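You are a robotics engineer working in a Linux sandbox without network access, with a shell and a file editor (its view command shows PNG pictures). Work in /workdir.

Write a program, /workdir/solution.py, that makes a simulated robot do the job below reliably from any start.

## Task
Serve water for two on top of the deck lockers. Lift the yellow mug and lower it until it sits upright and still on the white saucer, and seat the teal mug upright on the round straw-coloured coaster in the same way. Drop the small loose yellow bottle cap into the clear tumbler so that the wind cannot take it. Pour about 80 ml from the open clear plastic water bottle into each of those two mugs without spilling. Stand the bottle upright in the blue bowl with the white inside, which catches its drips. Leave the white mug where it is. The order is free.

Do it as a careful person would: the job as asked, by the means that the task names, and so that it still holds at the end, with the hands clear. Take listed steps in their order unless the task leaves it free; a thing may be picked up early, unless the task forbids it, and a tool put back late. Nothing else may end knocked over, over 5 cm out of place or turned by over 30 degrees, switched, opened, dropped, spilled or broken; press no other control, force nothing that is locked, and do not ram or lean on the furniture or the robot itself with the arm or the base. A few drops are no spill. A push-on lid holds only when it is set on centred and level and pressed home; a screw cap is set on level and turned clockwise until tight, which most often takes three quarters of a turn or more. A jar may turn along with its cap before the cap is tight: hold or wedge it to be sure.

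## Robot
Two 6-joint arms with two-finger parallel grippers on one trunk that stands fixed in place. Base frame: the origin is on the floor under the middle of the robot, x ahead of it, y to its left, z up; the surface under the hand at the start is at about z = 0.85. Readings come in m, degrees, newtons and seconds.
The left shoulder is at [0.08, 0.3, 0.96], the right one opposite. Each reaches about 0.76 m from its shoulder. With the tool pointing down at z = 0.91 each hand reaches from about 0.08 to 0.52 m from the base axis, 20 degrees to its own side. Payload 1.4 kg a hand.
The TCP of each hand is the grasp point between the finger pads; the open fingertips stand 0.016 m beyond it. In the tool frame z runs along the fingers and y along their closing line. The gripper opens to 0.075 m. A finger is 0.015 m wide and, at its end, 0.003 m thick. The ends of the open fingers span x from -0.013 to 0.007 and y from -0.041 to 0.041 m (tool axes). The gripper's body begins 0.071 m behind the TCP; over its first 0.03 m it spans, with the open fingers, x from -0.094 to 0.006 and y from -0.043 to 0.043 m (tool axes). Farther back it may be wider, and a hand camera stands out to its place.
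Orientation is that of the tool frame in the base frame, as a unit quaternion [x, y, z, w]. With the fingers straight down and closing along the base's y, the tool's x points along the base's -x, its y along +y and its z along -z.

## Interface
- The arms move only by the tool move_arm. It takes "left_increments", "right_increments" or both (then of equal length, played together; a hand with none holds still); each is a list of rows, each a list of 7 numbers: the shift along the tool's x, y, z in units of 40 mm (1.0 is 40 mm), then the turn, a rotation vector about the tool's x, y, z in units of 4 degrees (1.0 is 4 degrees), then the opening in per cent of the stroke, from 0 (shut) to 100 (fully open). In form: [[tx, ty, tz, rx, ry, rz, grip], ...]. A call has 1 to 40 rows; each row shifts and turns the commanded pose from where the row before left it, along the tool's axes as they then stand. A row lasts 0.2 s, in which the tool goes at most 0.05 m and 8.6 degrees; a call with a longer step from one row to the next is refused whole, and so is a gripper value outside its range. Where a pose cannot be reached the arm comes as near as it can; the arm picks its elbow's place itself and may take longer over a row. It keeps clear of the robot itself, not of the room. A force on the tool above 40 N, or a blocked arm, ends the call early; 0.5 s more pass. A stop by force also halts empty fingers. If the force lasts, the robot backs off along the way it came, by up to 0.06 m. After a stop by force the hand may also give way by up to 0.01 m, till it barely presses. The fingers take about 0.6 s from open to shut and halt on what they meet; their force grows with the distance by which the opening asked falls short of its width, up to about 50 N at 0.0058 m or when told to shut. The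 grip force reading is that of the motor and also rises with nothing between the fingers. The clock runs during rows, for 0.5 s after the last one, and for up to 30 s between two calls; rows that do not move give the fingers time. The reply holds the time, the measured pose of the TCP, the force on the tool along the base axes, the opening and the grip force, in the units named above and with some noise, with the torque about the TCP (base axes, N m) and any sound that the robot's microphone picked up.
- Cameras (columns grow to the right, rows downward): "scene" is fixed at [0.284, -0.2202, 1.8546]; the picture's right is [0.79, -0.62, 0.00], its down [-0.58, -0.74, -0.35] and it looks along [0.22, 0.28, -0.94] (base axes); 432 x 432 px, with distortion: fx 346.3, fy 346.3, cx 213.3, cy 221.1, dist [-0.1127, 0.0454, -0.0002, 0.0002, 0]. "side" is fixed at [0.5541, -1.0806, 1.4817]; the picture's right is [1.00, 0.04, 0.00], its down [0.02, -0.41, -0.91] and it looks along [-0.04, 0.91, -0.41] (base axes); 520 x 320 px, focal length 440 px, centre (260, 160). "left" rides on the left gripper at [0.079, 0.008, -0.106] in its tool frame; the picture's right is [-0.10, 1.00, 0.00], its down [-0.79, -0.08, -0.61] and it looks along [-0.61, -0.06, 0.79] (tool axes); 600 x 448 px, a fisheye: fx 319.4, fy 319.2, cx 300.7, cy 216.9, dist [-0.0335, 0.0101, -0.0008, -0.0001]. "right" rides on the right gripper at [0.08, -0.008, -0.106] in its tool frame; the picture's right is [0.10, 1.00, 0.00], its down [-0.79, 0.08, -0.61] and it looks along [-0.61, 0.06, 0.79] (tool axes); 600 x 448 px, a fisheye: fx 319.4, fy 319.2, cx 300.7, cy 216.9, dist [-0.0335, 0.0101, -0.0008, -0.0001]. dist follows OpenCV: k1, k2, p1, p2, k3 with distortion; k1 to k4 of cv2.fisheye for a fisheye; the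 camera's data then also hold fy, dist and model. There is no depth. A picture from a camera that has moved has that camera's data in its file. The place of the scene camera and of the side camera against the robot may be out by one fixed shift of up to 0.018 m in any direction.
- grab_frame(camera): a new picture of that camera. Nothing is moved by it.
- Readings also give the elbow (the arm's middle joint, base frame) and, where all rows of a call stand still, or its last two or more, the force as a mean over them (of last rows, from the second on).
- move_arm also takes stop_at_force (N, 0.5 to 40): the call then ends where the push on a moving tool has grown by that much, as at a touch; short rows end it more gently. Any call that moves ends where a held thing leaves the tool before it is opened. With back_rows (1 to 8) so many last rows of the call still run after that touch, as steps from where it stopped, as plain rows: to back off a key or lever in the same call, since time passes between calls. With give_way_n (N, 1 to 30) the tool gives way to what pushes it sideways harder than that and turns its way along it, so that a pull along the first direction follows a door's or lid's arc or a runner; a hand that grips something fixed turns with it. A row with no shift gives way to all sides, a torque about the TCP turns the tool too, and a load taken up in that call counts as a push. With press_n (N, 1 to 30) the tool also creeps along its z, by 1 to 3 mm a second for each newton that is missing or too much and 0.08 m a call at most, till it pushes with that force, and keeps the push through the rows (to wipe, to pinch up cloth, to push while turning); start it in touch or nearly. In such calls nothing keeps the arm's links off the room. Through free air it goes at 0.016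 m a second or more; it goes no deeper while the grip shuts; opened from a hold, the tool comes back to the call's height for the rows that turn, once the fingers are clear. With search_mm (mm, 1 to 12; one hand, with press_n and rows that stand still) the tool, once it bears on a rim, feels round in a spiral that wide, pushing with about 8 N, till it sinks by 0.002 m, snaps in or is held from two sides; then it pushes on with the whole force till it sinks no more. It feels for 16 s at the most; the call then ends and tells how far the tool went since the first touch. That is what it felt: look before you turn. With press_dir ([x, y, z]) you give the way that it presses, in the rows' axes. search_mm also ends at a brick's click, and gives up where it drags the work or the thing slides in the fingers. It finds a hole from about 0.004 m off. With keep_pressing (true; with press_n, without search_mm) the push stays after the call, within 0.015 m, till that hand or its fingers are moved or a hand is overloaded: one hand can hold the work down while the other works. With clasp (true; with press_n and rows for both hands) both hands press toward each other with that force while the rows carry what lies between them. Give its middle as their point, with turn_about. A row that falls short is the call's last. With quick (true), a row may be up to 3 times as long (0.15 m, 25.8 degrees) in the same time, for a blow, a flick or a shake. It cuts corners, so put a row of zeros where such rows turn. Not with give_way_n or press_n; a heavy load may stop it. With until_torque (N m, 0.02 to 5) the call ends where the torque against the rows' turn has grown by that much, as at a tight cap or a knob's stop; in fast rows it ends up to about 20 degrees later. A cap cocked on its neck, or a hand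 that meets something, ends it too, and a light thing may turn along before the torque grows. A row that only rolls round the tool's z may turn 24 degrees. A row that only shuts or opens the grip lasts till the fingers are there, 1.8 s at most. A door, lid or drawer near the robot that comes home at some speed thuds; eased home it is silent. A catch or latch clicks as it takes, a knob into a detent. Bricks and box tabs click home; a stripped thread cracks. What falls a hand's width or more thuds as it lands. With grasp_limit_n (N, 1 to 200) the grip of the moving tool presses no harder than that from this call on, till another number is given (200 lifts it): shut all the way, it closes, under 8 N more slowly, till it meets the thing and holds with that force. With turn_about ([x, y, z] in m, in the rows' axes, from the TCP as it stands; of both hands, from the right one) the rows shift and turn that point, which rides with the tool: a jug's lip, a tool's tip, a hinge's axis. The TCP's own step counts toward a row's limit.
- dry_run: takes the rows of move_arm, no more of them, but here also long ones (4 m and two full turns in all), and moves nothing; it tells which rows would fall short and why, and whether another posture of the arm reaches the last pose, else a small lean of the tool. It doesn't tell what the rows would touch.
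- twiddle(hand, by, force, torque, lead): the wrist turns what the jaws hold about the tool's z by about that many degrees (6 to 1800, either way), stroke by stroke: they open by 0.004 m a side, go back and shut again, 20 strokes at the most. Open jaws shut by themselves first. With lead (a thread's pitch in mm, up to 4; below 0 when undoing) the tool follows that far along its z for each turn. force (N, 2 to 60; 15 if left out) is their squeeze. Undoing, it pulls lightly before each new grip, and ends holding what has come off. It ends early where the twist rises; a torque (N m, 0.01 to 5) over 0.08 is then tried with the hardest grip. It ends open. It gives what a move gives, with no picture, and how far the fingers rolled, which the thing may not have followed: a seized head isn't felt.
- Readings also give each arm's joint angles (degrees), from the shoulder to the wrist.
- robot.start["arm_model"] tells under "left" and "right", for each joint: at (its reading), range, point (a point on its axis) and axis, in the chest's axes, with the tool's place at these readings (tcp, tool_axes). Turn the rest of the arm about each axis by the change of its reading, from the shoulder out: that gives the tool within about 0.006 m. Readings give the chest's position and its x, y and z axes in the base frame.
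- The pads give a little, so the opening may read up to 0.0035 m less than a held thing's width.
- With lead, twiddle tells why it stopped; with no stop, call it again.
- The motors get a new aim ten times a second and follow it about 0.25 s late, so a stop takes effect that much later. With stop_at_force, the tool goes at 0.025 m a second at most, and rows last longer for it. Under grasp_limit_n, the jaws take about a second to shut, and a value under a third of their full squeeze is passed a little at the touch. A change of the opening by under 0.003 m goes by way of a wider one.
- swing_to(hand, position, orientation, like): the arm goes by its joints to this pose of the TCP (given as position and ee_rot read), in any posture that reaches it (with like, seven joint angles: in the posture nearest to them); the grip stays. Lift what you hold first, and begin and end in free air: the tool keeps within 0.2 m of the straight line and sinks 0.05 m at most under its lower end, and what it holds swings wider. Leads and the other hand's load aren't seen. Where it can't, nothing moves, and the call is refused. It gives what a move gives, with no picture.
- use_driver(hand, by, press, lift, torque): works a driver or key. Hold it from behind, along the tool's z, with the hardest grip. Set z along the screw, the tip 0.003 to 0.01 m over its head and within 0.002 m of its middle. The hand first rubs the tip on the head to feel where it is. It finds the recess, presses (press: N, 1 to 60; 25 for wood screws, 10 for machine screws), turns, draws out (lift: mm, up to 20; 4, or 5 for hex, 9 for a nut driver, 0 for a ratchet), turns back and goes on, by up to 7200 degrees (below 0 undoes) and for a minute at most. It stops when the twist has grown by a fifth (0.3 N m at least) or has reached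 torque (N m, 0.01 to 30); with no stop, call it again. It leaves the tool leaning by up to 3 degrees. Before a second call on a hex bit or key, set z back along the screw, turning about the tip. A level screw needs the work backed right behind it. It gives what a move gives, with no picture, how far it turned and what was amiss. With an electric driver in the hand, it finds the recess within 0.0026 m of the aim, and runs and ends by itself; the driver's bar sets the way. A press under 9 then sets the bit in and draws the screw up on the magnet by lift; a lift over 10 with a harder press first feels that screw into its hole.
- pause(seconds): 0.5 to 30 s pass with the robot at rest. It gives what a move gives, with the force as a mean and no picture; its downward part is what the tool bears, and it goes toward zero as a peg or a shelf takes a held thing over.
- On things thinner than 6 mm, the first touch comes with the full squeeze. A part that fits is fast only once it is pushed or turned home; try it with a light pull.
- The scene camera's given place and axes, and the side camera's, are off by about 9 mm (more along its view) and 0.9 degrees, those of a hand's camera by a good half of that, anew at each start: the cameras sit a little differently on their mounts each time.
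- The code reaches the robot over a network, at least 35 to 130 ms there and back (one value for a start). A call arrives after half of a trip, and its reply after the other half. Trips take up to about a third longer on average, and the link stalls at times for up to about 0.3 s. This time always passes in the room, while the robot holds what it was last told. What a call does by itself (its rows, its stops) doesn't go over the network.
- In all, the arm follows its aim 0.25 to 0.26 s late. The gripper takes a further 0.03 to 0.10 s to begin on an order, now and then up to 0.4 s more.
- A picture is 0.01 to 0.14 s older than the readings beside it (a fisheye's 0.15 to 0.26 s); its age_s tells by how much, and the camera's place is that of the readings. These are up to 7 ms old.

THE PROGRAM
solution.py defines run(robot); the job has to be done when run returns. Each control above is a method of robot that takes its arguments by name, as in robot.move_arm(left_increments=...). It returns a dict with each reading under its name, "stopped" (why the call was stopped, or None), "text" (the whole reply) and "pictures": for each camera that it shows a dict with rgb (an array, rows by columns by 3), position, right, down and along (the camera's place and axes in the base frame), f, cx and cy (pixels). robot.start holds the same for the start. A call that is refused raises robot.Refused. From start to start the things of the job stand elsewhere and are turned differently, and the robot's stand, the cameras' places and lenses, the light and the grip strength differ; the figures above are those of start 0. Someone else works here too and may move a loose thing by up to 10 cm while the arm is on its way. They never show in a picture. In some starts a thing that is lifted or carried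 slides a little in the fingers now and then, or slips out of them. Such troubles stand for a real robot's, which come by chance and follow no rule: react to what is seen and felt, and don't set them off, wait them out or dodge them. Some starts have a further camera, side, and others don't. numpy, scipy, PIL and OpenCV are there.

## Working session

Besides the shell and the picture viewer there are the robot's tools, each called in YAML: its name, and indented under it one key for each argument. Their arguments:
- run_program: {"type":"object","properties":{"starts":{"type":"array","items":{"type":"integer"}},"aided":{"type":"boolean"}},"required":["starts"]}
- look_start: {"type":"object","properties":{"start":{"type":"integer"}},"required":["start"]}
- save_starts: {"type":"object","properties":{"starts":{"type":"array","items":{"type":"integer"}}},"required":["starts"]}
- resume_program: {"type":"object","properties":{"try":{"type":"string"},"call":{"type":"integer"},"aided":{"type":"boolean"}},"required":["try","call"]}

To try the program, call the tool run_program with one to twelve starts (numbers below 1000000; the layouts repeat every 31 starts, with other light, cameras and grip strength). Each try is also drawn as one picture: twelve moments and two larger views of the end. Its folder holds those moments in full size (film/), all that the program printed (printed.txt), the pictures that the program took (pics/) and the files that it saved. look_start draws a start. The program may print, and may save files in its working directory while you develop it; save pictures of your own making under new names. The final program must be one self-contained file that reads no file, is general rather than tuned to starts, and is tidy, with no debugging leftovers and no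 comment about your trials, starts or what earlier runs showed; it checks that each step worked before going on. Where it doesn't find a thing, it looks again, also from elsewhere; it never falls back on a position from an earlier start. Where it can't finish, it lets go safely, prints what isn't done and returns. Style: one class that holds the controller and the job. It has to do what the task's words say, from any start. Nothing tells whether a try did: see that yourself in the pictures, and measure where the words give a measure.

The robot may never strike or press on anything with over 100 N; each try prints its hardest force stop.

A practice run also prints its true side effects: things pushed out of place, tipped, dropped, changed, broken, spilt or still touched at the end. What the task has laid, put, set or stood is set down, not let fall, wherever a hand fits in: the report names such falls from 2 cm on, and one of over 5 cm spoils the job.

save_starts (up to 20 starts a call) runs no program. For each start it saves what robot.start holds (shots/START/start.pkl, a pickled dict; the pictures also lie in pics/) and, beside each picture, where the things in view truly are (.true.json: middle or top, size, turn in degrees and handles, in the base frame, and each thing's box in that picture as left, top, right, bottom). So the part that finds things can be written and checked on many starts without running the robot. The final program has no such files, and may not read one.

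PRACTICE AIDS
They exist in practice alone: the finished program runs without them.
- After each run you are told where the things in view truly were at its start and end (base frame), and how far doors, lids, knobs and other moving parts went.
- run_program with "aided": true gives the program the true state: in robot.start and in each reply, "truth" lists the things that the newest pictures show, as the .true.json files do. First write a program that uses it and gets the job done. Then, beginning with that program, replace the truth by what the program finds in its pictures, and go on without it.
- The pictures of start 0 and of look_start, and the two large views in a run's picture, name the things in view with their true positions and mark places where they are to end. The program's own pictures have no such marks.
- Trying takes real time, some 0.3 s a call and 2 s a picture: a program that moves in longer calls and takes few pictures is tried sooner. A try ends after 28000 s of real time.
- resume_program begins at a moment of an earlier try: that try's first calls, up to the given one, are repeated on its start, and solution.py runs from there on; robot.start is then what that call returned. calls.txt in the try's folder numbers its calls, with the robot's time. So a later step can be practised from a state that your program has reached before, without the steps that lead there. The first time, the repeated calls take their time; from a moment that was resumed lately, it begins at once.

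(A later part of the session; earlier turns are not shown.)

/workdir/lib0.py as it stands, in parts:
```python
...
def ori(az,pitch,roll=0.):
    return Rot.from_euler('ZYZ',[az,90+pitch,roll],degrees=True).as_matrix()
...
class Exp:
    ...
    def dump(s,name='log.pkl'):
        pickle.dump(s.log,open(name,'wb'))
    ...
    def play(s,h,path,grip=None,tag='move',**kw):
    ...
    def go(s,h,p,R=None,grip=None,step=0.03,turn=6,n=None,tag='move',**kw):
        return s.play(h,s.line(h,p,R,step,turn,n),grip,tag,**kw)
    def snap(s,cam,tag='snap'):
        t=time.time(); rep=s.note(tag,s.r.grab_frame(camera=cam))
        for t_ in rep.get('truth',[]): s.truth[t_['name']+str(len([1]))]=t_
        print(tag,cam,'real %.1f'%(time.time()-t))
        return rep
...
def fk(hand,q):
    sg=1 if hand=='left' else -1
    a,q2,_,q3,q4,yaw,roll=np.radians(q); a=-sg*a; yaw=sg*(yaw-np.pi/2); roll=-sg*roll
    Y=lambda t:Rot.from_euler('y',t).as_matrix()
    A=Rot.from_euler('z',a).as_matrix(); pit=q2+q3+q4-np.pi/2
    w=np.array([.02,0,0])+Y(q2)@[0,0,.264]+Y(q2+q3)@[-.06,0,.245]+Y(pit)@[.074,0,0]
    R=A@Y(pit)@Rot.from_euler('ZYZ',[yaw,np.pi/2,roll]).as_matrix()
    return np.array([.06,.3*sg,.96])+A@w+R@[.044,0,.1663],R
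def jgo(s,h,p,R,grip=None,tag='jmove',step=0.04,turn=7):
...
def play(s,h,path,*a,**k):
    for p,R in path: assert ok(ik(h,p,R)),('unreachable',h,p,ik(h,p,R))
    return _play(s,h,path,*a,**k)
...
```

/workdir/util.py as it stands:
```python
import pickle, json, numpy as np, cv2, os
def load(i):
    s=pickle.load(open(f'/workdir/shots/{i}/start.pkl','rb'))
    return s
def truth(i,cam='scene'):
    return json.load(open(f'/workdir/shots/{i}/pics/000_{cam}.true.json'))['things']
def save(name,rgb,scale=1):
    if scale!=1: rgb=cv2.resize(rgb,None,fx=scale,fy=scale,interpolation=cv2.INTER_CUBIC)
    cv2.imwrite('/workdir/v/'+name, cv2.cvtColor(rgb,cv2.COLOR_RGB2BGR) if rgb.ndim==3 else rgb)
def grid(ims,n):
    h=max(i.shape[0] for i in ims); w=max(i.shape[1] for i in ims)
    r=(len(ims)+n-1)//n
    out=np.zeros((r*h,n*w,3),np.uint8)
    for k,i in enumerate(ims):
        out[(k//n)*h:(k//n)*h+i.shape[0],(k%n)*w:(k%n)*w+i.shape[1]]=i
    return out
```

run_program:
  starts: [0]
  aided: true

```text
start 0: the program ran to its end; ended at 60 s after 59 calls; force stops 0; side effects: none; picture: runs/004_start0/film.png
truly, at the start (base frame, m): mug middle [0.423, 0.082, 0.894], turned 3.0 degrees; woven coaster middle [0.632, -0.032, 0.852], turned -5.0 degrees; lid middle [0.45, 0.354, 0.856], turned 0.0 degrees; deck tumbler middle [0.444, 0.228, 0.896], turned -92.0 degrees; mug middle [0.555, 0.338, 0.894], turned -84.0 degrees; saucer middle [0.692, 0.228, 0.86], turned -95.0 degrees; picnic water bottle middle [0.508, -0.164, 0.956], turned -52.0 degrees; bowl middle [0.669, -0.211, 0.879], turned -90.0 degrees; mug middle [0.719, -0.336, 0.894], turned 0.0 degrees; deck cloth middle [0.581, -0.621, 0.853]; beaker middle [0.543, -0.245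, 0.513], turned -89.0 degrees; towel locker door middle [0.369, 0.255, 0.47], turned to 0.0 degrees (shut 0.0, open 95.0); game locker door middle [0.369, -0.195, 0.47], turned to 0.0 degrees (shut 0.0, open 95.0); picnic mat middle [0.579, 0.629, 0.852]; steel boule middle [0.546, -0.141, 0.496], turned -90.0 degrees
truly, at the end (base frame, m): mug middle [0.423, 0.082, 0.894], turned 3.0 degrees; woven coaster middle [0.632, -0.032, 0.852], turned -5.0 degrees; lid middle [0.45, 0.354, 0.856], turned 0.0 degrees; deck tumbler middle [0.444, 0.228, 0.896], turned -92.0 degrees; mug middle [0.555, 0.338, 0.894], turned -84.0 degrees; saucer middle [0.692, 0.228, 0.86], turned -95.0 degrees; picnic water bottle middle [0.508, -0.164, 0.956], turned -52.0 degrees; bowl middle [0.669, -0.211, 0.879], turned -90.0 degrees; mug middle [0.719, -0.336, 0.894], turned 0.0 degrees; picnic mat middle [0.579, 0.629, 0.852]
truly, parts that move: towel locker door turns from 0 (shut) to 95 (open) degrees: 0 at the start, 0 to 0 on the way, 0 at the end; game locker door turns from 0 (shut) to 95 (open) degrees: 0 at the start, 0 to 0 on the way, 0 at the end
w 0.0749 0.0 None []
view left real 5.2
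jmove left t 24.8 real 2.0 err [-3.2156  1.0121  4.2   ] [0.4 0.  0.2] F [-11.1, 2.2, -6.0] T [0.07, -0.06, 0.11] w 0.0749 0.2 None []
view left real 2.1
snap scene real 0.8
snap side real 1.6
jmove left t 28.4 real 4.5 err [-0.2071 -2.6643 -0.2   ] [-0.5  0.2 -0. ] F [-5.9, 0.2, -1.1] T [-0.06, -0.1, 0.08] w 0.0749 0.1 None []
view left real 1.8
jmove left t 30.0 real 2.2 err [ 1.2769  1.1593 -4.9   ] [-0.3  0.5  0.3] F [9.0, -1.9, 3.5] T [0.03, 0.05, 0.01] w 0.0749 0.0 None []
view left real 1.8
jmove left t 31.4 real 1.9 err [ 0.2898 -0.3     1.9   ] [-0.3 -0.   0.1] F [3.0, -1.7, 2.6] T [-0.01, 0.04, -0.07] w 0.0749 0.1 None []
view left real 1.6
jmove left t 34.5 real 3.8 err [1.3936 1.5    0.2   ] [0.3 0.  0.4] F [0.4, -1.7, -1.7] T [0.09, -0.07, 0.08] w 0.0749 0.1 None []
view left real 1.8
jmove right t 36.3 real 2.3 err [-0.8423 -0.1945  0.7   ] [0.2 0.  0.3] F [-1.5, -0.5, -2.3] T [0.04, 0.0, 0.07] w 0.0749 0.1 None []
view right real 1.8
jmove right t 37.7 real 1.9 err [-0.2032 -0.7518  1.4   ] [ 0.4 -0.1  0.1] F [-5.7, -4.2, -7.0] T [0.06, -0.05, 0.0] w 0.0749 0.0 None []
view right real 2.6
jmove right t 39.3 real 2.2 err [-4.5463 -0.3101  0.6   ] [-0.2  0.4 -0.1] F [-7.7, -2.3, -5.6] T [-0.02, -0.02, -0.04] w 0.0749 0.1 None []
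view right real 4.3
snap scene real 1.0
snap side real 1.5
jmove right t 42.7 real 4.3 err [ 1.3  3.3 -3. ] [0.4 0.4 0.2] F [6.0, 1.1, 5.9] T [0.02, 0.06, -0.05] w 0.0749 0.1 None []
view right real 2.0
jmove right t 44.7 real 2.8 err [ 0.1873 -1.      2.6   ] [ 0.4 -0.2 -0.1] F [0.4, -1.7, -1.2] T [0.05, -0.03, -0.08] w 0.0749 0.1 None []
view right real 2.7
jmove right t 51.3 real 10.8 err [-0.0127  1.6    -2.6   ] [-0.4 -0.   0.2] F [-4.2, -1.3, -2.5] T [0.0, -0.1, 0.07] w 0.0749 0.0 None []
view right real 4.7
jmove right t 52.8 real 2.2 err [-2.3156 -0.5121  4.8   ] [-0.5 -0.5 -0. ] F [5.5, 2.1, 3.3] T [-0.05, 0.12, 0.01] w 0.0749 0.1 None []
view right real 2.0
snap scene real 0.9
snap side real 1.6
jmove right t 56.3 real 4.3 err [3.6936 0.     0.8   ] [-0.2 -0.4 -0.3] F [4.2, -0.6, 4.2] T [0.03, -0.01, -0.09] w 0.0749 0.1 None []
view right real 2.0
jmove right t 58.8 real 3.9 err [ 0.2257  0.2578 -1.2   ] [-0.1  0.3 -0. ] F [4.6, -0.9, 1.4] T [-0.01, 0.09, 0.07] w 0.0749 0.0 None []
snap right real 2.4
move right t 60.2 real 1.8 err [0.5816 0.3337 2.8   ] [ 0.3  0.1 -0.1] F [-0.4, 0.0, 2.9] T [0.0, 0.09, -0.02] w 0.0749 0.0 None []
snap right real 1.7
snap side real 0.7
```

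```bash
cd /workdir; cat >> util.py <<'EOF'
def project(c,P):
    P=np.asarray(P,float)-c['position']
    x,y,z=P@c['right'],P@c['down'],P@c['along']
    fx,fy=c['f'],c.get('fy',c['f'])
    if c.get('model')=='fisheye':
        r=np.hypot(x,y)+1e-12;t=np.arctan2(r,z);k=c['dist'];t2=t*t
        s=t*(1+t2*(k[0]+t2*(k[1]+t2*(k[2]+t2*k[3]))))/r
        u,v=x*s,y*s
    else:
        u,v=x/z,y/z
        if 'dist' in c:
            k1,k2,p1,p2,k3=c['dist'];r2=u*u+v*v;s=1+r2*(k1+r2*(k2+r2*k3))
            u,v=u*s+2*p1*u*v+p2*(r2+2*u*u),v*s+p1*(r2+2*v*v)+2*p2*u*v
    return np.stack([c['cx']+fx*u,c['cy']+fy*v],-1)
RINGS={'mug':[(0.039,0.088),(0.039,0)],'woven coaster':[(0.047,0.005)],'lid':[(.016,.013),(.016,0)],'deck tumbler':[(.04,.092),(.033,0)],'saucer':[(.075,.02)],'picnic water bottle':[(.032,0),(.032,.13),(.013,.213)],'bowl':[(.068,.059)]}
def overlay(c,things,scale=1):
    im=cv2.resize(c['rgb'],None,fx=scale,fy=scale,interpolation=cv2.INTER_CUBIC)
    a=np.linspace(0,2*np.pi,60)
    for t in things:
        for r,z in RINGS.get(t['name'],[]):
            P=np.c_[t['centre'][0]+r*np.cos(a),t['centre'][1]+r*np.sin(a),np.full(60,.85+z)]
            cv2.polylines(im,[np.round(((project(c,P)+.5)*scale-.5)*16).astype(np.int32)],True,(255,0,0),1,cv2.LINE_AA,4)
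    return im
EOF
python3 -c "
import pickle
from util import *
L=pickle.load(open('runs/004_start0/log.pkl','rb'))
T=truth(0)
ims=[overlay(r['pictures'][c],T) for t,cm,r in L[1:] for c in r.get('pictures',{}) if c=='left']
save('a.png',grid(ims,3))
ims=[overlay(r['pictures'][c],T) for t,cm,r in L[1:] for c in r.get('pictures',{}) if c=='right']
save('b.png',grid(ims,3))
"
```

```text
(no output)
```

View /workdir/v/a.png

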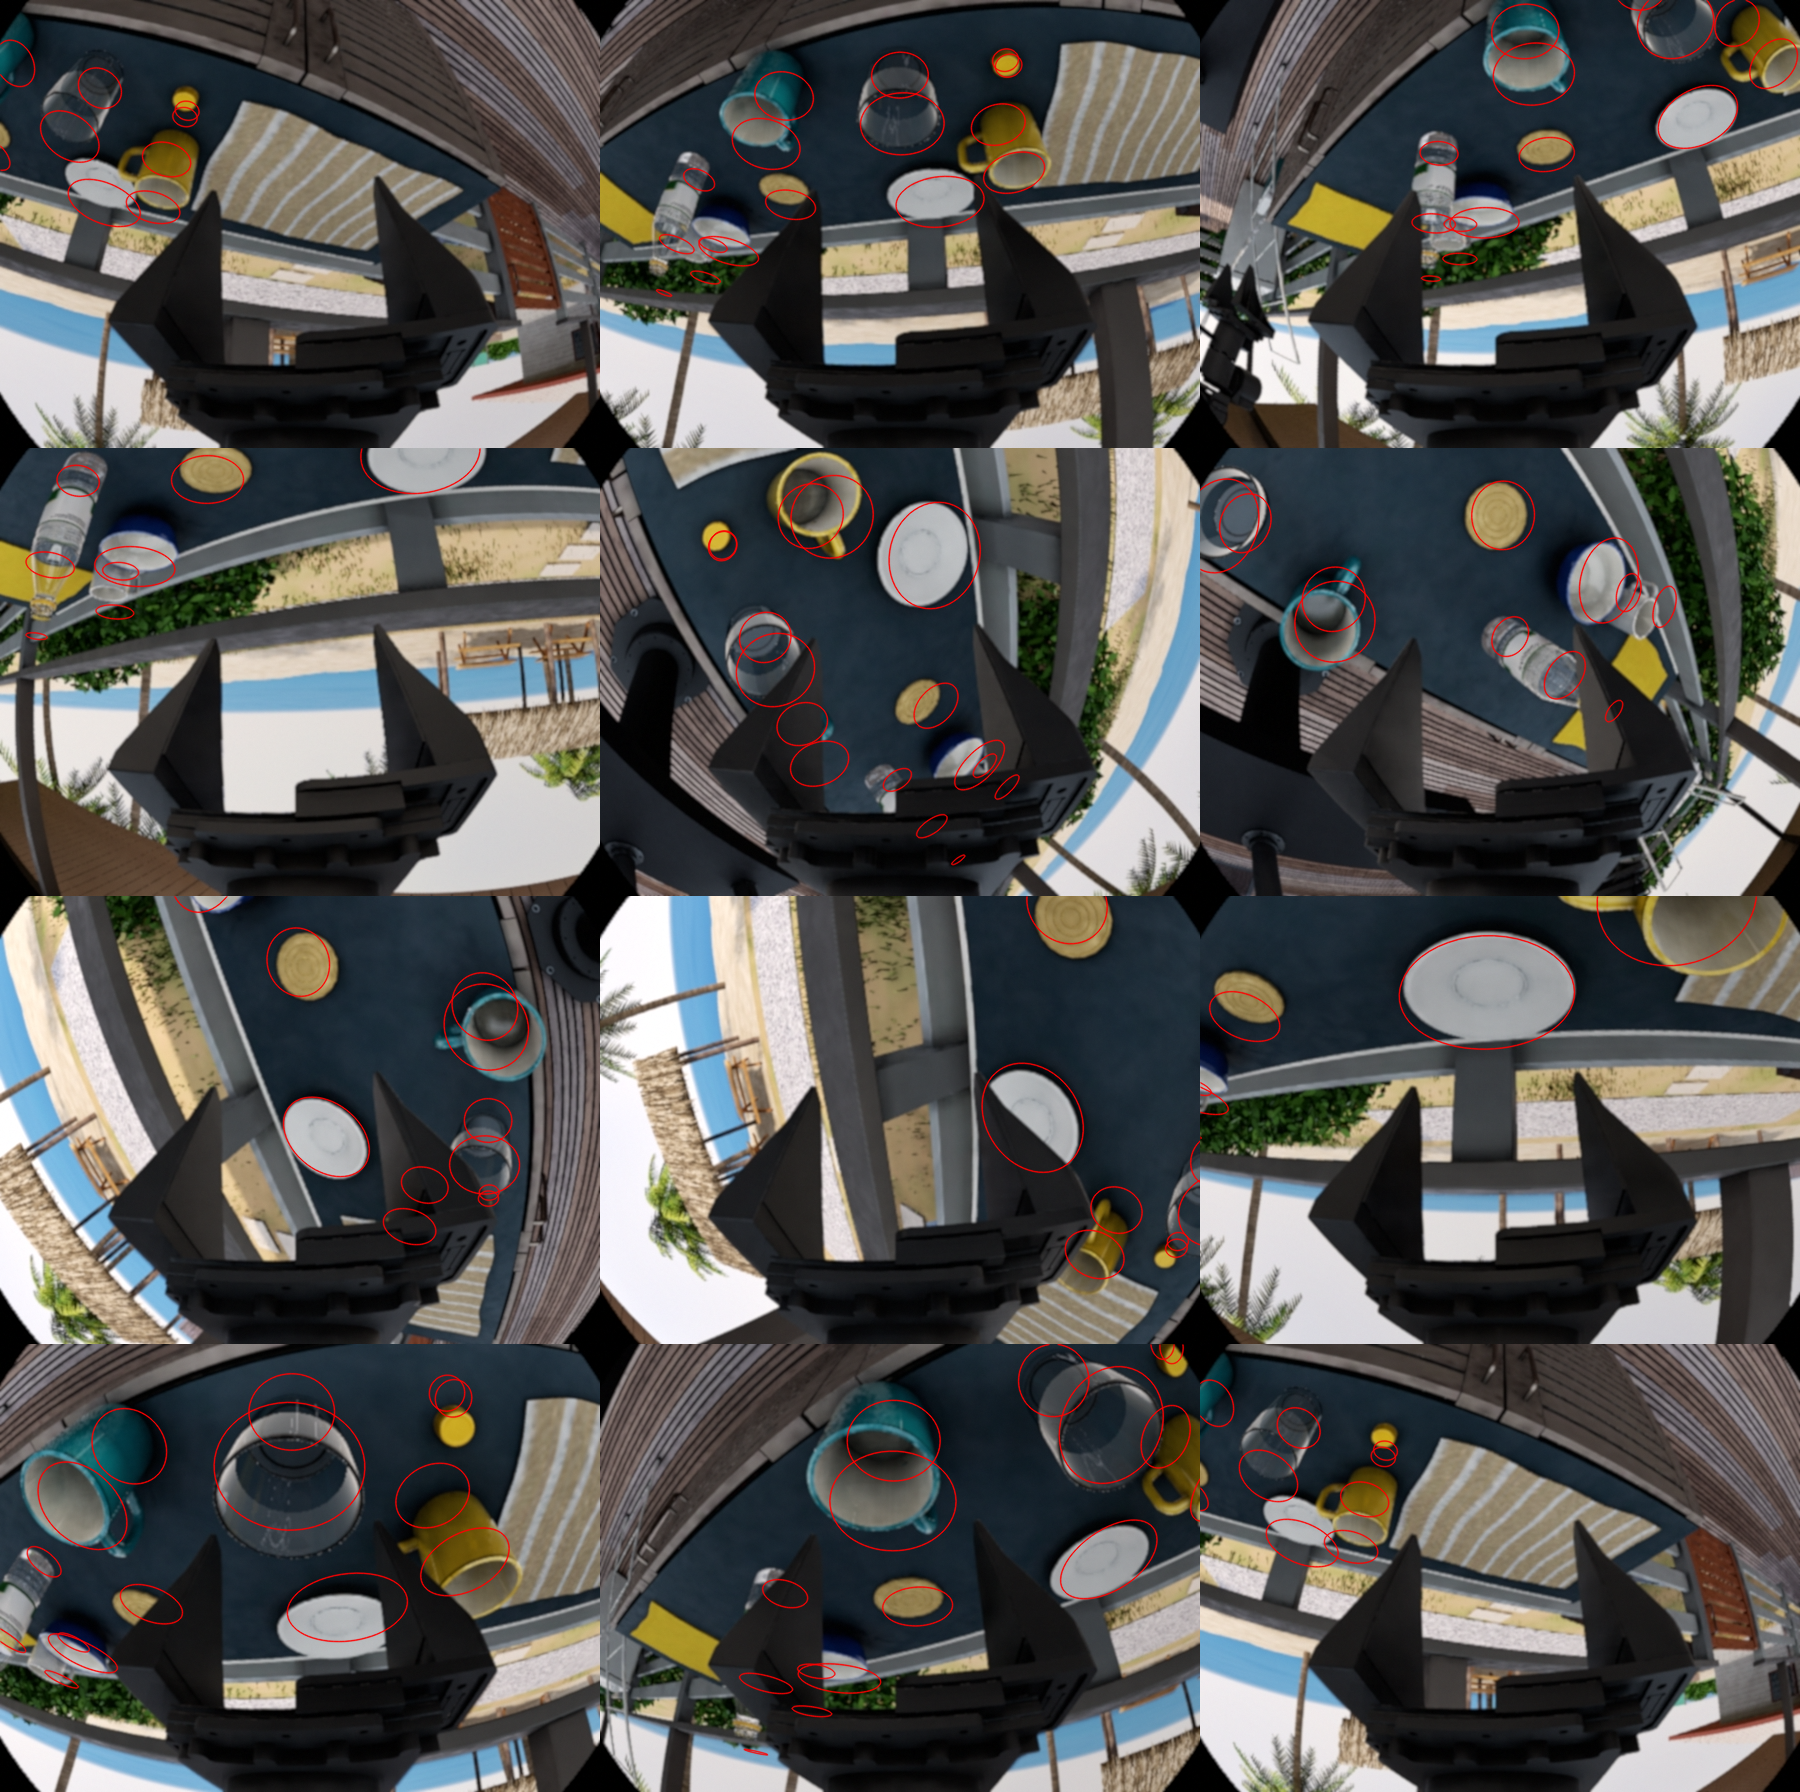

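View /workdir/v/b.png

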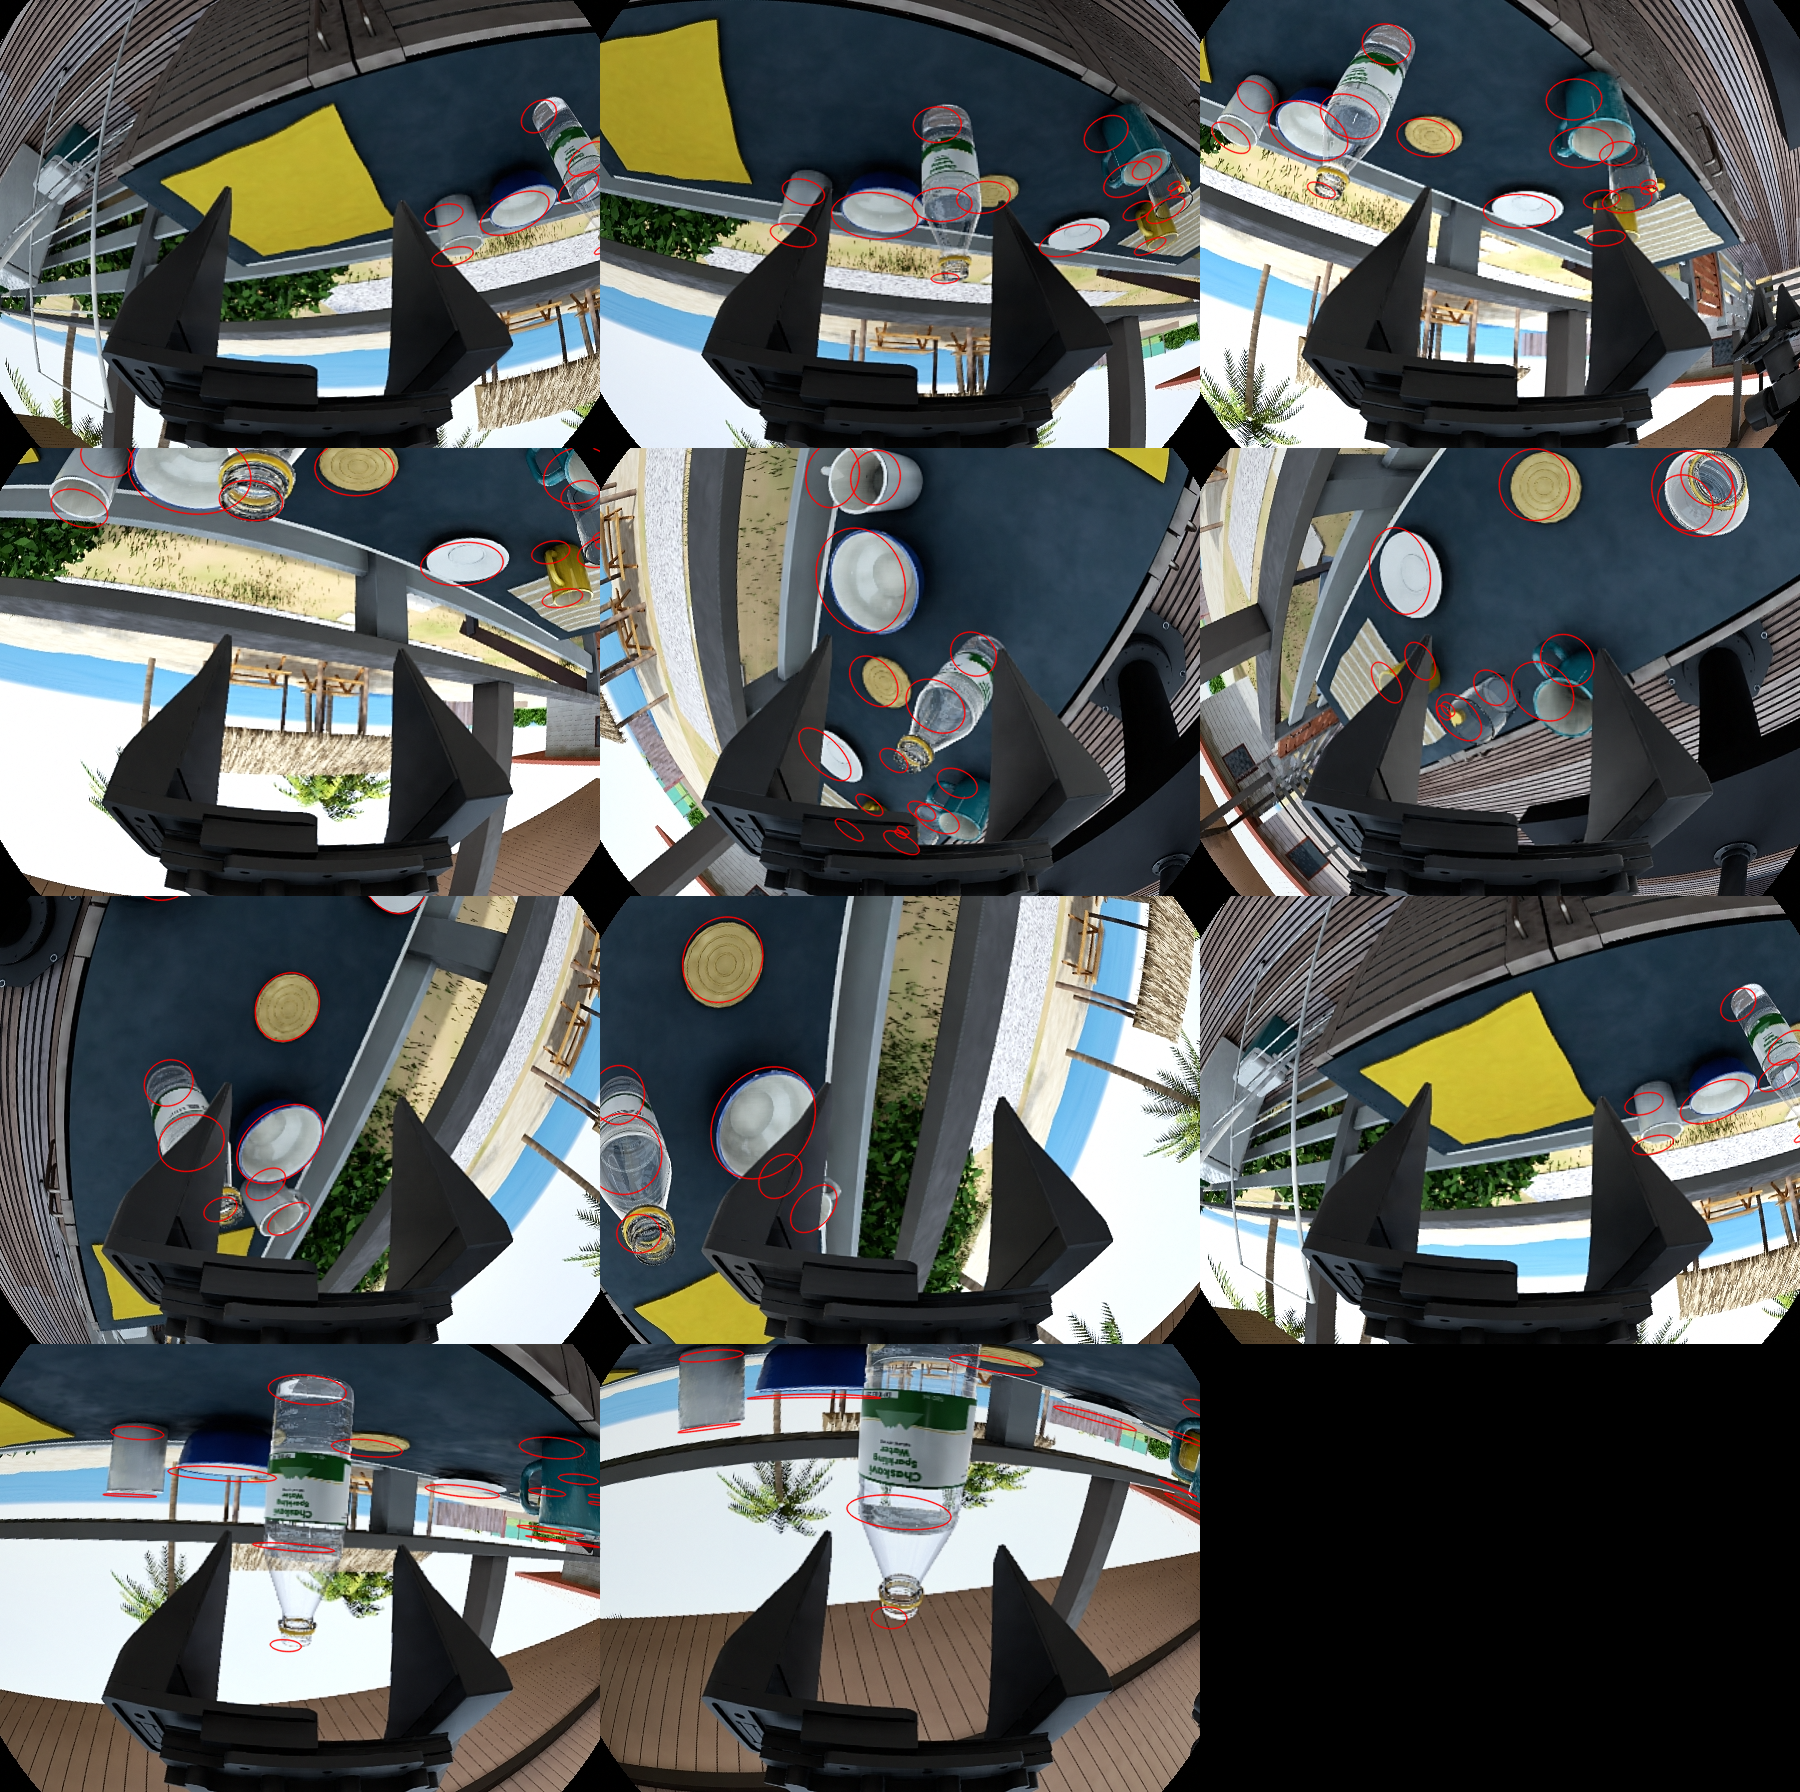

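```bash
cd /workdir; cat > t1.py <<'EOF'
from lib0 import *
from util import *
c0=load(0)['pictures']['left']
Rc=np.array([[-0.097,0.9952,0],[-0.786,-0.077,-0.612],[-0.609,-0.06,0.791]]);pc=np.array([.0795,.008,-.1065])
rng=np.random.default_rng(0);best=[]
m=np.array([.423,.082,.89])
for k in range(40000):
    q=rng.uniform([-20,-30,0,30,0,20,-115],[60,80,0,150,87,160,115])
    p,R=fk('left',q);c=p+R@pc
    if p[2]<1.02 or c[2]<1.0 or min(p[1],c[1])<.17: continue
    d=c-m;el=np.degrees(np.arcsin(d[2]/np.linalg.norm(d)))
    if el<52: continue
    cam=dict(c0,position=c,right=R@Rc[0],down=R@Rc[1],along=R@Rc[2])
    u=project(cam,m)
    if not(100<u[0]<500 and 70<u[1]<140): continue
    best.append((np.linalg.norm(d),el,q.round(),p,c,u.round()))
for b in sorted(best,key=lambda b:b[0])[:6]: print(b)
EOF
python3 t1.py; tail -5 runs/004_start0/calls.txt
```

```text
(np.float64(0.27317547467139197), np.float64(57.620799005039416), array([-4., 18.,  0., 95., 49., 38., 58.]), array([0.4438, 0.1748, 1.0261]), array([0.3583, 0.2132, 1.1207]), array([395.,  96.]))
(np.float64(0.28920547915745753), np.float64(67.88551862187424), array([ -3.,   1.,   0., 115.,  27.,  50., 111.]), array([0.4554, 0.1793, 1.0403]), array([0.3936, 0.1868, 1.1579]), array([434., 140.]))
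(np.float64(0.30542300802203637), np.float64(63.06644723099008), array([-8., 23.,  0., 80., 86., 52., 73.]), array([0.4084, 0.2107, 1.0297]), array([0.3989, 0.2182, 1.1623]), array([273.,  86.]))
(np.float64(0.3056403653936943), np.float64(58.40699436828377), array([-12.,   3.,   0., 113.,  24.,  42.,  94.]), array([0.4634, 0.2271, 1.0508]), array([0.3753, 0.2349, 1.1503]), array([472.,  78.]))
(np.float64(0.3151739780658964), np.float64(57.41585833259403), array([-9., 15.,  0., 95., 85., 50., 60.]), array([0.3499, 0.2092, 1.0246]), array([0.3324, 0.2255, 1.1556]), array([212., 123.]))
(np.float64(0.32387790548660145), np.float64(55.223089726711684), array([-16.,   4.,   0., 111.,  35.,  40.,  91.]), array([0.4478, 0.2496, 1.0473]), array([0.3715, 0.2594, 1.156 ]), array([444.,  71.]))
55 58.8 s move_arm
56 58.8 s grab_frame
57 60.2 s move_arm
58 60.2 s grab_frame
59 60.3 s grab_frame
```

```bash
cd /workdir; cat > e3.py <<'EOF'
def bt(rep):
    return [t for t in rep.get('truth',[]) if 'bottle' in t['name'] or (t['name']=='mug' and abs(t['centre'][1]-.08)<.05)]
def run(robot):
    e=Exp(robot)
    try:
        h='right'; b=np.array([0.508,-0.164,0.945]); az=np.degrees(np.arctan2(b[1]+.3,b[0]-.06)); d=ori(az,0)[:,2]
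        e.jgo('left',*fk('left',[-8,23,0,80,85,52,73]))
        e.go(h,b-d*0.05,ori(az,12)); e.snap(h)
        e.go(h,b+d*0.004,step=0.01); e.snap(h)
        e.go(h,e.cmd[h][0],grip=0,n=6,grasp_limit_n=30); print(bt(e.snap(h)))
        e.go(h,e.cmd[h][0]+[0,0,0.06],step=0.015); print(bt(e.snap(h))); e.snap('side')
        Rg=e.cmd[h][1]; lipz=0.118
        m=np.array([.423,.082,.938]); az2=33.
        f=ori(az2,0)[:,2]; l=ori(az2,0)[:,1]
        def pose(th,up=0.05,back=0.008):
            T=Rot.from_rotvec(-f*np.radians(th)).as_matrix()
            lip=T@(np.array([0,0,lipz])+0.011*l-0.004*f)
            return m+[0,0,up]-l*back-lip, T@ori(az2,12)
        p,R=pose(0,0.17,0.09); e.go(h,p,R,step=0.015)
        path=[pose(t,np.interp(t,[0,60],[.17,.06]),np.interp(t,[0,60],[.09,.008])) for t in np.arange(3,61,3)]
        e.play(h,path); 
        for c in ('left','right','side','scene'): r=e.snap(c,'t60')
        print(bt(r))
        th=60
        for t1 in (66,70,72,74,76,78,80,82):
            e.play(h,[pose(t,np.interp(t,[60,80],[.06,.045])) for t in np.linspace(th,t1,5)[1:]]); th=t1
            for c in ('left','right'): r=e.snap(c,'t%d'%th)
            r=robot.pause(seconds=2); print(th,r['right_mean force'],r['right_ft_torque'],[k for k in r if 'sound' in k or 'hear' in k],r['text'].split('\n')[-1])
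            r=e.snap('side','t%d'%th); print(bt(r))
        e.snap('left','t82')
        e.play(h,[pose(t,np.interp(t,[0,60,80],[.17,.06,.045]),np.interp(t,[0,60],[.09,.008])) for t in np.arange(78,-1,-3)])
        for c in ('left','right','side','scene'): r=e.snap(c,'end')
        print(bt(r))
    finally:
        e.dump()
EOF
cat lib0.py e3.py > solution.py
```

```text
(no output)
```

resume_program:
  try: "runs/004_start0"
  call: 57
  aided: true

```text
start 0: the program ran to its end; ended at 119 s after 62 calls; force stops 0; side effects: picnic water is still touched; picture: runs/005_start0/film.png
truly, at the start (base frame, m): mug middle [0.423, 0.082, 0.894], turned 3.0 degrees; woven coaster middle [0.632, -0.032, 0.852], turned -5.0 degrees; lid middle [0.45, 0.354, 0.856], turned 0.0 degrees; deck tumbler middle [0.444, 0.228, 0.896], turned -92.0 degrees; mug middle [0.555, 0.338, 0.894], turned -84.0 degrees; saucer middle [0.692, 0.228, 0.86], turned -95.0 degrees; picnic water bottle middle [0.508, -0.164, 0.956], turned -52.0 degrees; bowl middle [0.669, -0.211, 0.879], turned -90.0 degrees; mug middle [0.719, -0.336, 0.894], turned 0.0 degrees; deck cloth middle [0.581, -0.621, 0.853]; beaker middle [0.543, -0.245, 0.513], turned -89.0 degrees; towel locker door middle [0.369, 0.255, 0.47], turned to 0.0 degrees (shut 0.0, open 95.0); game locker door middle [0.369, -0.195, 0.47], turned to 0.0 degrees (shut 0.0, open 95.0); picnic mat middle [0.579, 0.629, 0.852]; steel boule middle [0.546, -0.141, 0.496], turned -90.0 degrees
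truly, at the end (base frame, m): mug middle [0.423, 0.085, 0.894], turned 9.0 degrees; woven coaster middle [0.632, -0.032, 0.852], turned -5.0 degrees; lid middle [0.45, 0.354, 0.856], turned 0.0 degrees; deck tumbler middle [0.444, 0.228, 0.896], turned -92.0 degrees; mug middle [0.555, 0.338, 0.894], turned -84.0 degrees; saucer middle [0.692, 0.228, 0.86], turned -95.0 degrees; picnic water bottle middle [0.471, -0.008, 0.959], turned -42.0 degrees; bowl middle [0.669, -0.211, 0.879], turned -90.0 degrees; mug middle [0.719, -0.336, 0.894], turned 0.0 degrees
truly, parts that move: towel locker door turns from 0 (shut) to 95 (open) degrees: 0 at the start, 0 to 0 on the way, 0 at the end; game locker door turns from 0 (shut) to 95 (open) degrees: 0 at the start, 0 to 0 on the way, 0 at the end
064, 0.064, 0.213], 'yaw': -16.0, 'tilt': 72, 'foot_top_z': [0.898, 1.039]}]
move right t 101.7 real 10.4 err [-3.5204  4.6494 -5.426 ] [2.6 1.7 1.5] F [-1.6, 1.1, 1.0] T [0.34, 0.68, 0.09] w 0.0591 28.7 None []
t78 left real 2.2
t78 right real 2.6
78 [-1.36, 0.34, 1.28] [0.35, 0.57, 0.06] [] chest axes: [[1.0, 0.0, 0.0], [0.0, 1.0, 0.0], [0.0, 0.0, 1.0]]
t78 side real 2.0
[{'name': 'mug', 'centre': [0.423, 0.082, 0.894], 'size': [0.117, 0.078, 0.088], 'yaw': 9.0, 'tilt': 1, 'foot_top_z': [0.85, 0.939], 'handles': [[0.474, 0.09, 0.9]]}, {'name': 'picnic water bottle', 'centre': [0.482, -0.009, 0.972], 'size': [0.064, 0.064, 0.213], 'yaw': -14.0, 'tilt': 74, 'foot_top_z': [0.905, 1.039]}]
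move right t 105.8 real 10.5 err [-3.3432  4.7924 -5.2424] [2.8 1.8 1.3] F [-3.3, -0.4, 1.5] T [0.33, 0.6, 0.1] w 0.0591 28.9 None []
t80 left real 2.3
t80 right real 2.6
80 [-2.13, -0.71, 1.72] [0.39, 0.51, 0.09] [] chest axes: [[1.0, 0.0, 0.0], [0.0, 1.0, 0.0], [0.0, 0.0, 1.0]]
t80 side real 1.4
[{'name': 'mug', 'centre': [0.423, 0.082, 0.894], 'size': [0.117, 0.078, 0.088], 'yaw': 10.0, 'tilt': 1, 'foot_top_z': [0.849, 0.939], 'handles': [[0.473, 0.091, 0.9]]}, {'name': 'picnic water bottle', 'centre': [0.482, -0.009, 0.975], 'size': [0.064, 0.064, 0.213], 'yaw': -11.0, 'tilt': 76, 'foot_top_z': [0.911, 1.039]}]
move right t 109.8 real 11.2 err [-3.1875  4.4148 -5.2705] [2.4 1.6 1.4] F [-2.2, -1.2, 2.4] T [0.33, 0.64, 0.06] w 0.0591 29.0 None []
t82 left real 2.7
t82 right real 3.0
82 [-2.14, -0.44, 1.87] [0.34, 0.52, 0.04] [] chest axes: [[1.0, 0.0, 0.0], [0.0, 1.0, 0.0], [0.0, 0.0, 1.0]]
t82 side real 2.1
[{'name': 'mug', 'centre': [0.423, 0.081, 0.895], 'size': [0.117, 0.078, 0.088], 'yaw': 11.0, 'tilt': 2, 'foot_top_z': [0.849, 0.94], 'handles': [[0.473, 0.091, 0.9]]}, {'name': 'picnic water bottle', 'centre': [0.482, -0.01, 0.978], 'size': [0.064, 0.064, 0.213], 'yaw': -6.0, 'tilt': 78, 'foot_top_z': [0.918, 1.039]}]
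t82 left real 2.8
move right t 118.6 real 39.5 err [ -8.1632  -9.8728 -40.7   ] [-4.9  4.4 -0.6] F [-0.3, 0.7, -6.5] T [-0.03, -0.18, -0.01] w 0.0591 28.7 None []
end left real 2.8
end right real 2.6
end side real 4.0
end scene real 1.6
[{'name': 'mug', 'centre': [0.423, 0.085, 0.894], 'size': [0.117, 0.078, 0.088], 'yaw': 9.0, 'tilt': 0, 'foot_top_z': [0.85, 0.938], 'handles': [[0.473, 0.093, 0.9]]}, {'name': 'picnic water bottle', 'centre': [0.471, -0.008, 0.959], 'size': [0.064, 0.064, 0.213], 'yaw': -42.0, 'tilt': 10, 'foot_top_z': [0.848, 1.07]}]
```

```bash
cd /workdir; grep -v real runs/005_start0/printed.txt | cut -c1-420 | sed 's/.size.: \[[^]]*\], //g' | head -16; grep "^j\?move" runs/005_start0/printed.txt | cut -c1-200; python3 -c "
import pickle
from util import *
L=pickle.load(open('runs/005_start0/log.pkl','rb'))
def sel(c,tags): return [r['pictures'][c]['rgb'] for t,cm,r in L[1:] if c in r.get('pictures',{}) and t in tags]
save('a.png',grid(sel('left',['t60','t72','t78','t82','end'])[:6],3))
save('b.png',grid(sel('right',['snap','t60','t72','t82','end'])[1:7],3))
"
```

```text
[{'name': 'mug', 'centre': [0.423, 0.082, 0.894], 'yaw': 3.0, 'tilt': 0, 'foot_top_z': [0.85, 0.938], 'handles': [[0.474, 0.084, 0.9]]}, {'name': 'picnic water bottle', 'centre': [0.508, -0.164, 0.957], 'yaw': -52.0, 'tilt': 0, 'foot_top_z': [0.85, 1.063]}]
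[{'name': 'mug', 'centre': [0.423, 0.082, 0.894], 'yaw': 3.0, 'tilt': 0, 'foot_top_z': [0.85, 0.938], 'handles': [[0.474, 0.084, 0.9]]}, {'name': 'picnic water bottle', 'centre': [0.495, -0.168, 0.965], 'yaw': -54.0, 'tilt': 5, 'foot_top_z': [0.856, 1.075]}]
[{'name': 'mug', 'centre': [0.423, 0.082, 0.894], 'yaw': 3.0, 'tilt': 0, 'foot_top_z': [0.85, 0.938], 'handles': [[0.475, 0.085, 0.9]]}, {'name': 'picnic water bottle', 'centre': [0.48, -0.011, 0.945], 'yaw': -30.0, 'tilt': 57, 'foot_top_z': [0.853, 1.037]}]
66 [-1.93, -2.35, 2.11] [0.3, 0.52, 0.21] [] chest axes: [[1.0, 0.0, 0.0], [0.0, 1.0, 0.0], [0.0, 0.0, 1.0]]
[{'name': 'mug', 'centre': [0.424, 0.083, 0.894], 'yaw': 4.0, 'tilt': 0, 'foot_top_z': [0.85, 0.938], 'handles': [[0.475, 0.087, 0.9]]}, {'name': 'picnic water bottle', 'centre': [0.481, -0.011, 0.954], 'yaw': -26.0, 'tilt': 63, 'foot_top_z': [0.869, 1.039]}]
70 [-1.31, -0.82, 0.96] [0.36, 0.44, 0.07] [] chest axes: [[1.0, 0.0, 0.0], [0.0, 1.0, 0.0], [0.0, 0.0, 1.0]]
[{'name': 'mug', 'centre': [0.424, 0.083, 0.894], 'yaw': 5.0, 'tilt': 0, 'foot_top_z': [0.85, 0.938], 'handles': [[0.475, 0.087, 0.9]]}, {'name': 'picnic water bottle', 'centre': [0.482, -0.01, 0.959], 'yaw': -23.0, 'tilt': 66, 'foot_top_z': [0.879, 1.039]}]
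72 [-1.14, -0.37, 1.68] [0.3, 0.52, 0.02] [] chest axes: [[1.0, 0.0, 0.0], [0.0, 1.0, 0.0], [0.0, 0.0, 1.0]]
[{'name': 'mug', 'centre': [0.423, 0.083, 0.894], 'yaw': 6.0, 'tilt': 0, 'foot_top_z': [0.85, 0.938], 'handles': [[0.475, 0.088, 0.9]]}, {'name': 'picnic water bottle', 'centre': [0.482, -0.009, 0.963], 'yaw': -21.0, 'tilt': 68, 'foot_top_z': [0.886, 1.039]}]
74 [-1.32, -0.79, 1.73] [0.31, 0.54, 0.06] [] chest axes: [[1.0, 0.0, 0.0], [0.0, 1.0, 0.0], [0.0, 0.0, 1.0]]
[{'name': 'mug', 'centre': [0.423, 0.083, 0.894], 'yaw': 6.0, 'tilt': 0, 'foot_top_z': [0.85, 0.938], 'handles': [[0.474, 0.088, 0.9]]}, {'name': 'picnic water bottle', 'centre': [0.482, -0.009, 0.965], 'yaw': -19.0, 'tilt': 70, 'foot_top_z': [0.892, 1.039]}]
76 [-2.08, -0.59, 2.37] [0.34, 0.6, 0.06] [] chest axes: [[1.0, 0.0, 0.0], [0.0, 1.0, 0.0], [0.0, 0.0, 1.0]]
[{'name': 'mug', 'centre': [0.423, 0.082, 0.894], 'yaw': 8.0, 'tilt': 0, 'foot_top_z': [0.85, 0.939], 'handles': [[0.474, 0.089, 0.9]]}, {'name': 'picnic water bottle', 'centre': [0.482, -0.009, 0.969], 'yaw': -16.0, 'tilt': 72, 'foot_top_z': [0.898, 1.039]}]
78 [-1.36, 0.34, 1.28] [0.35, 0.57, 0.06] [] chest axes: [[1.0, 0.0, 0.0], [0.0, 1.0, 0.0], [0.0, 0.0, 1.0]]
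[{'name': 'mug', 'centre': [0.423, 0.082, 0.894], 'yaw': 9.0, 'tilt': 1, 'foot_top_z': [0.85, 0.939], 'handles': [[0.474, 0.09, 0.9]]}, {'name': 'picnic water bottle', 'centre': [0.482, -0.009, 0.972], 'yaw': -14.0, 'tilt': 74, 'foot_top_z': [0.905, 1.039]}]
80 [-2.13, -0.71, 1.72] [0.39, 0.51, 0.09] [] chest axes: [[1.0, 0.0, 0.0], [0.0, 1.0, 0.0], [0.0, 0.0, 1.0]]
jmove left t 64.6 real 3.5 err [-4.7773 -0.4759  0.0445] [ 0.3  0.1 -0.5] F [-4.6, -0.8, -2.3] T [0.08, 0.01, -0.08] w 0.0749 0.2 None []
move right t 65.6 real 1.3 err [-3.856  -0.2759 -7.2   ] [-0.5  1.   0.3] F [-3.3, -1.8, -1.9] T [-0.03, 0.03, 0.08] w 0.0749 0.0 None []
move right t 67.4 real 2.0 err [-2.5275 -0.1619 -1.4   ] [-0.2 -0.1  0.1] F [-6.7, -1.6, 1.7] T [0.02, -0.03, 0.0] w 0.0749 0.0 None []
move right t 69.8 real 3.2 err [-1.3275 -1.9619 -2.3   ] [-0.4 -0.1 -0.2] F [-2.1, -0.7, -0.1] T [-0.05, -0.11, 0.0] w 0.0603 27.0 None []
move right t 71.8 real 2.7 err [-15.2275  -5.8619 -50.3   ] [-2.8  8.3 -0.1] F [-0.7, 0.5, -7.6] T [0.01, -0.08, -0.02] w 0.0599 28.8 None []
move right t 74.8 real 4.9 err [-13.1632 -12.9728 -41.4   ] [-4.6  6.2 -0.3] F [-2.3, -3.1, -3.2] T [-0.02, -0.01, -0.01] w 0.0598 27.6 None []
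move right t 79.6 real 8.8 err [ -2.9645  -2.8519 -11.6263] [1.  2.7 0.2] F [-0.7, -2.0, -0.3] T [0.41, 0.39, 0.27] w 0.0593 26.3 None []
move right t 81.2 real 2.7 err [-3.1598  0.3904 -9.6541] [1.7 2.1 0.4] F [-2.6, -1.1, 2.0] T [0.33, 0.49, 0.16] w 0.0592 28.9 None []
move right t 85.2 real 2.5 err [-3.0525  1.881  -8.7782] [2.2 2.4 0.9] F [-0.7, -0.5, 0.9] T [0.32, 0.51, 0.05] w 0.0592 29.5 None []
move right t 89.3 real 7.8 err [-3.1851  2.9011 -7.8976] [2.1 2.  1. ] F [-1.8, -0.4, 2.3] T [0.31, 0.58, 0.04] w 0.0592 29.1 None []
move right t 93.6 real 10.2 err [-3.5409  3.8031 -7.2487] [2.4 2.2 1.1] F [-0.9, -0.9, 3.0] T [0.32, 0.58, 0.07] w 0.0592 29.2 None []
move right t 97.7 real 11.3 err [-3.3195  4.2861 -6.5265] [2.5 2.  1.3] F [-2.6, -0.1, 2.6] T [0.3, 0.6, 0.1] w 0.0591 29.2 None []
move right t 101.7 real 10.4 err [-3.5204  4.6494 -5.426 ] [2.6 1.7 1.5] F [-1.6, 1.1, 1.0] T [0.34, 0.68, 0.09] w 0.0591 28.7 None []
move right t 105.8 real 10.5 err [-3.3432  4.7924 -5.2424] [2.8 1.8 1.3] F [-3.3, -0.4, 1.5] T [0.33, 0.6, 0.1] w 0.0591 28.9 None []
move right t 109.8 real 11.2 err [-3.1875  4.4148 -5.2705] [2.4 1.6 1.4] F [-2.2, -1.2, 2.4] T [0.33, 0.64, 0.06] w 0.0591 29.0 None []
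move right t 118.6 real 39.5 err [ -8.1632  -9.8728 -40.7   ] [-4.9  4.4 -0.6] F [-0.3, 0.7, -6.5] T [-0.03, -0.18, -0.01] w 0.0591 28.7 None []
```

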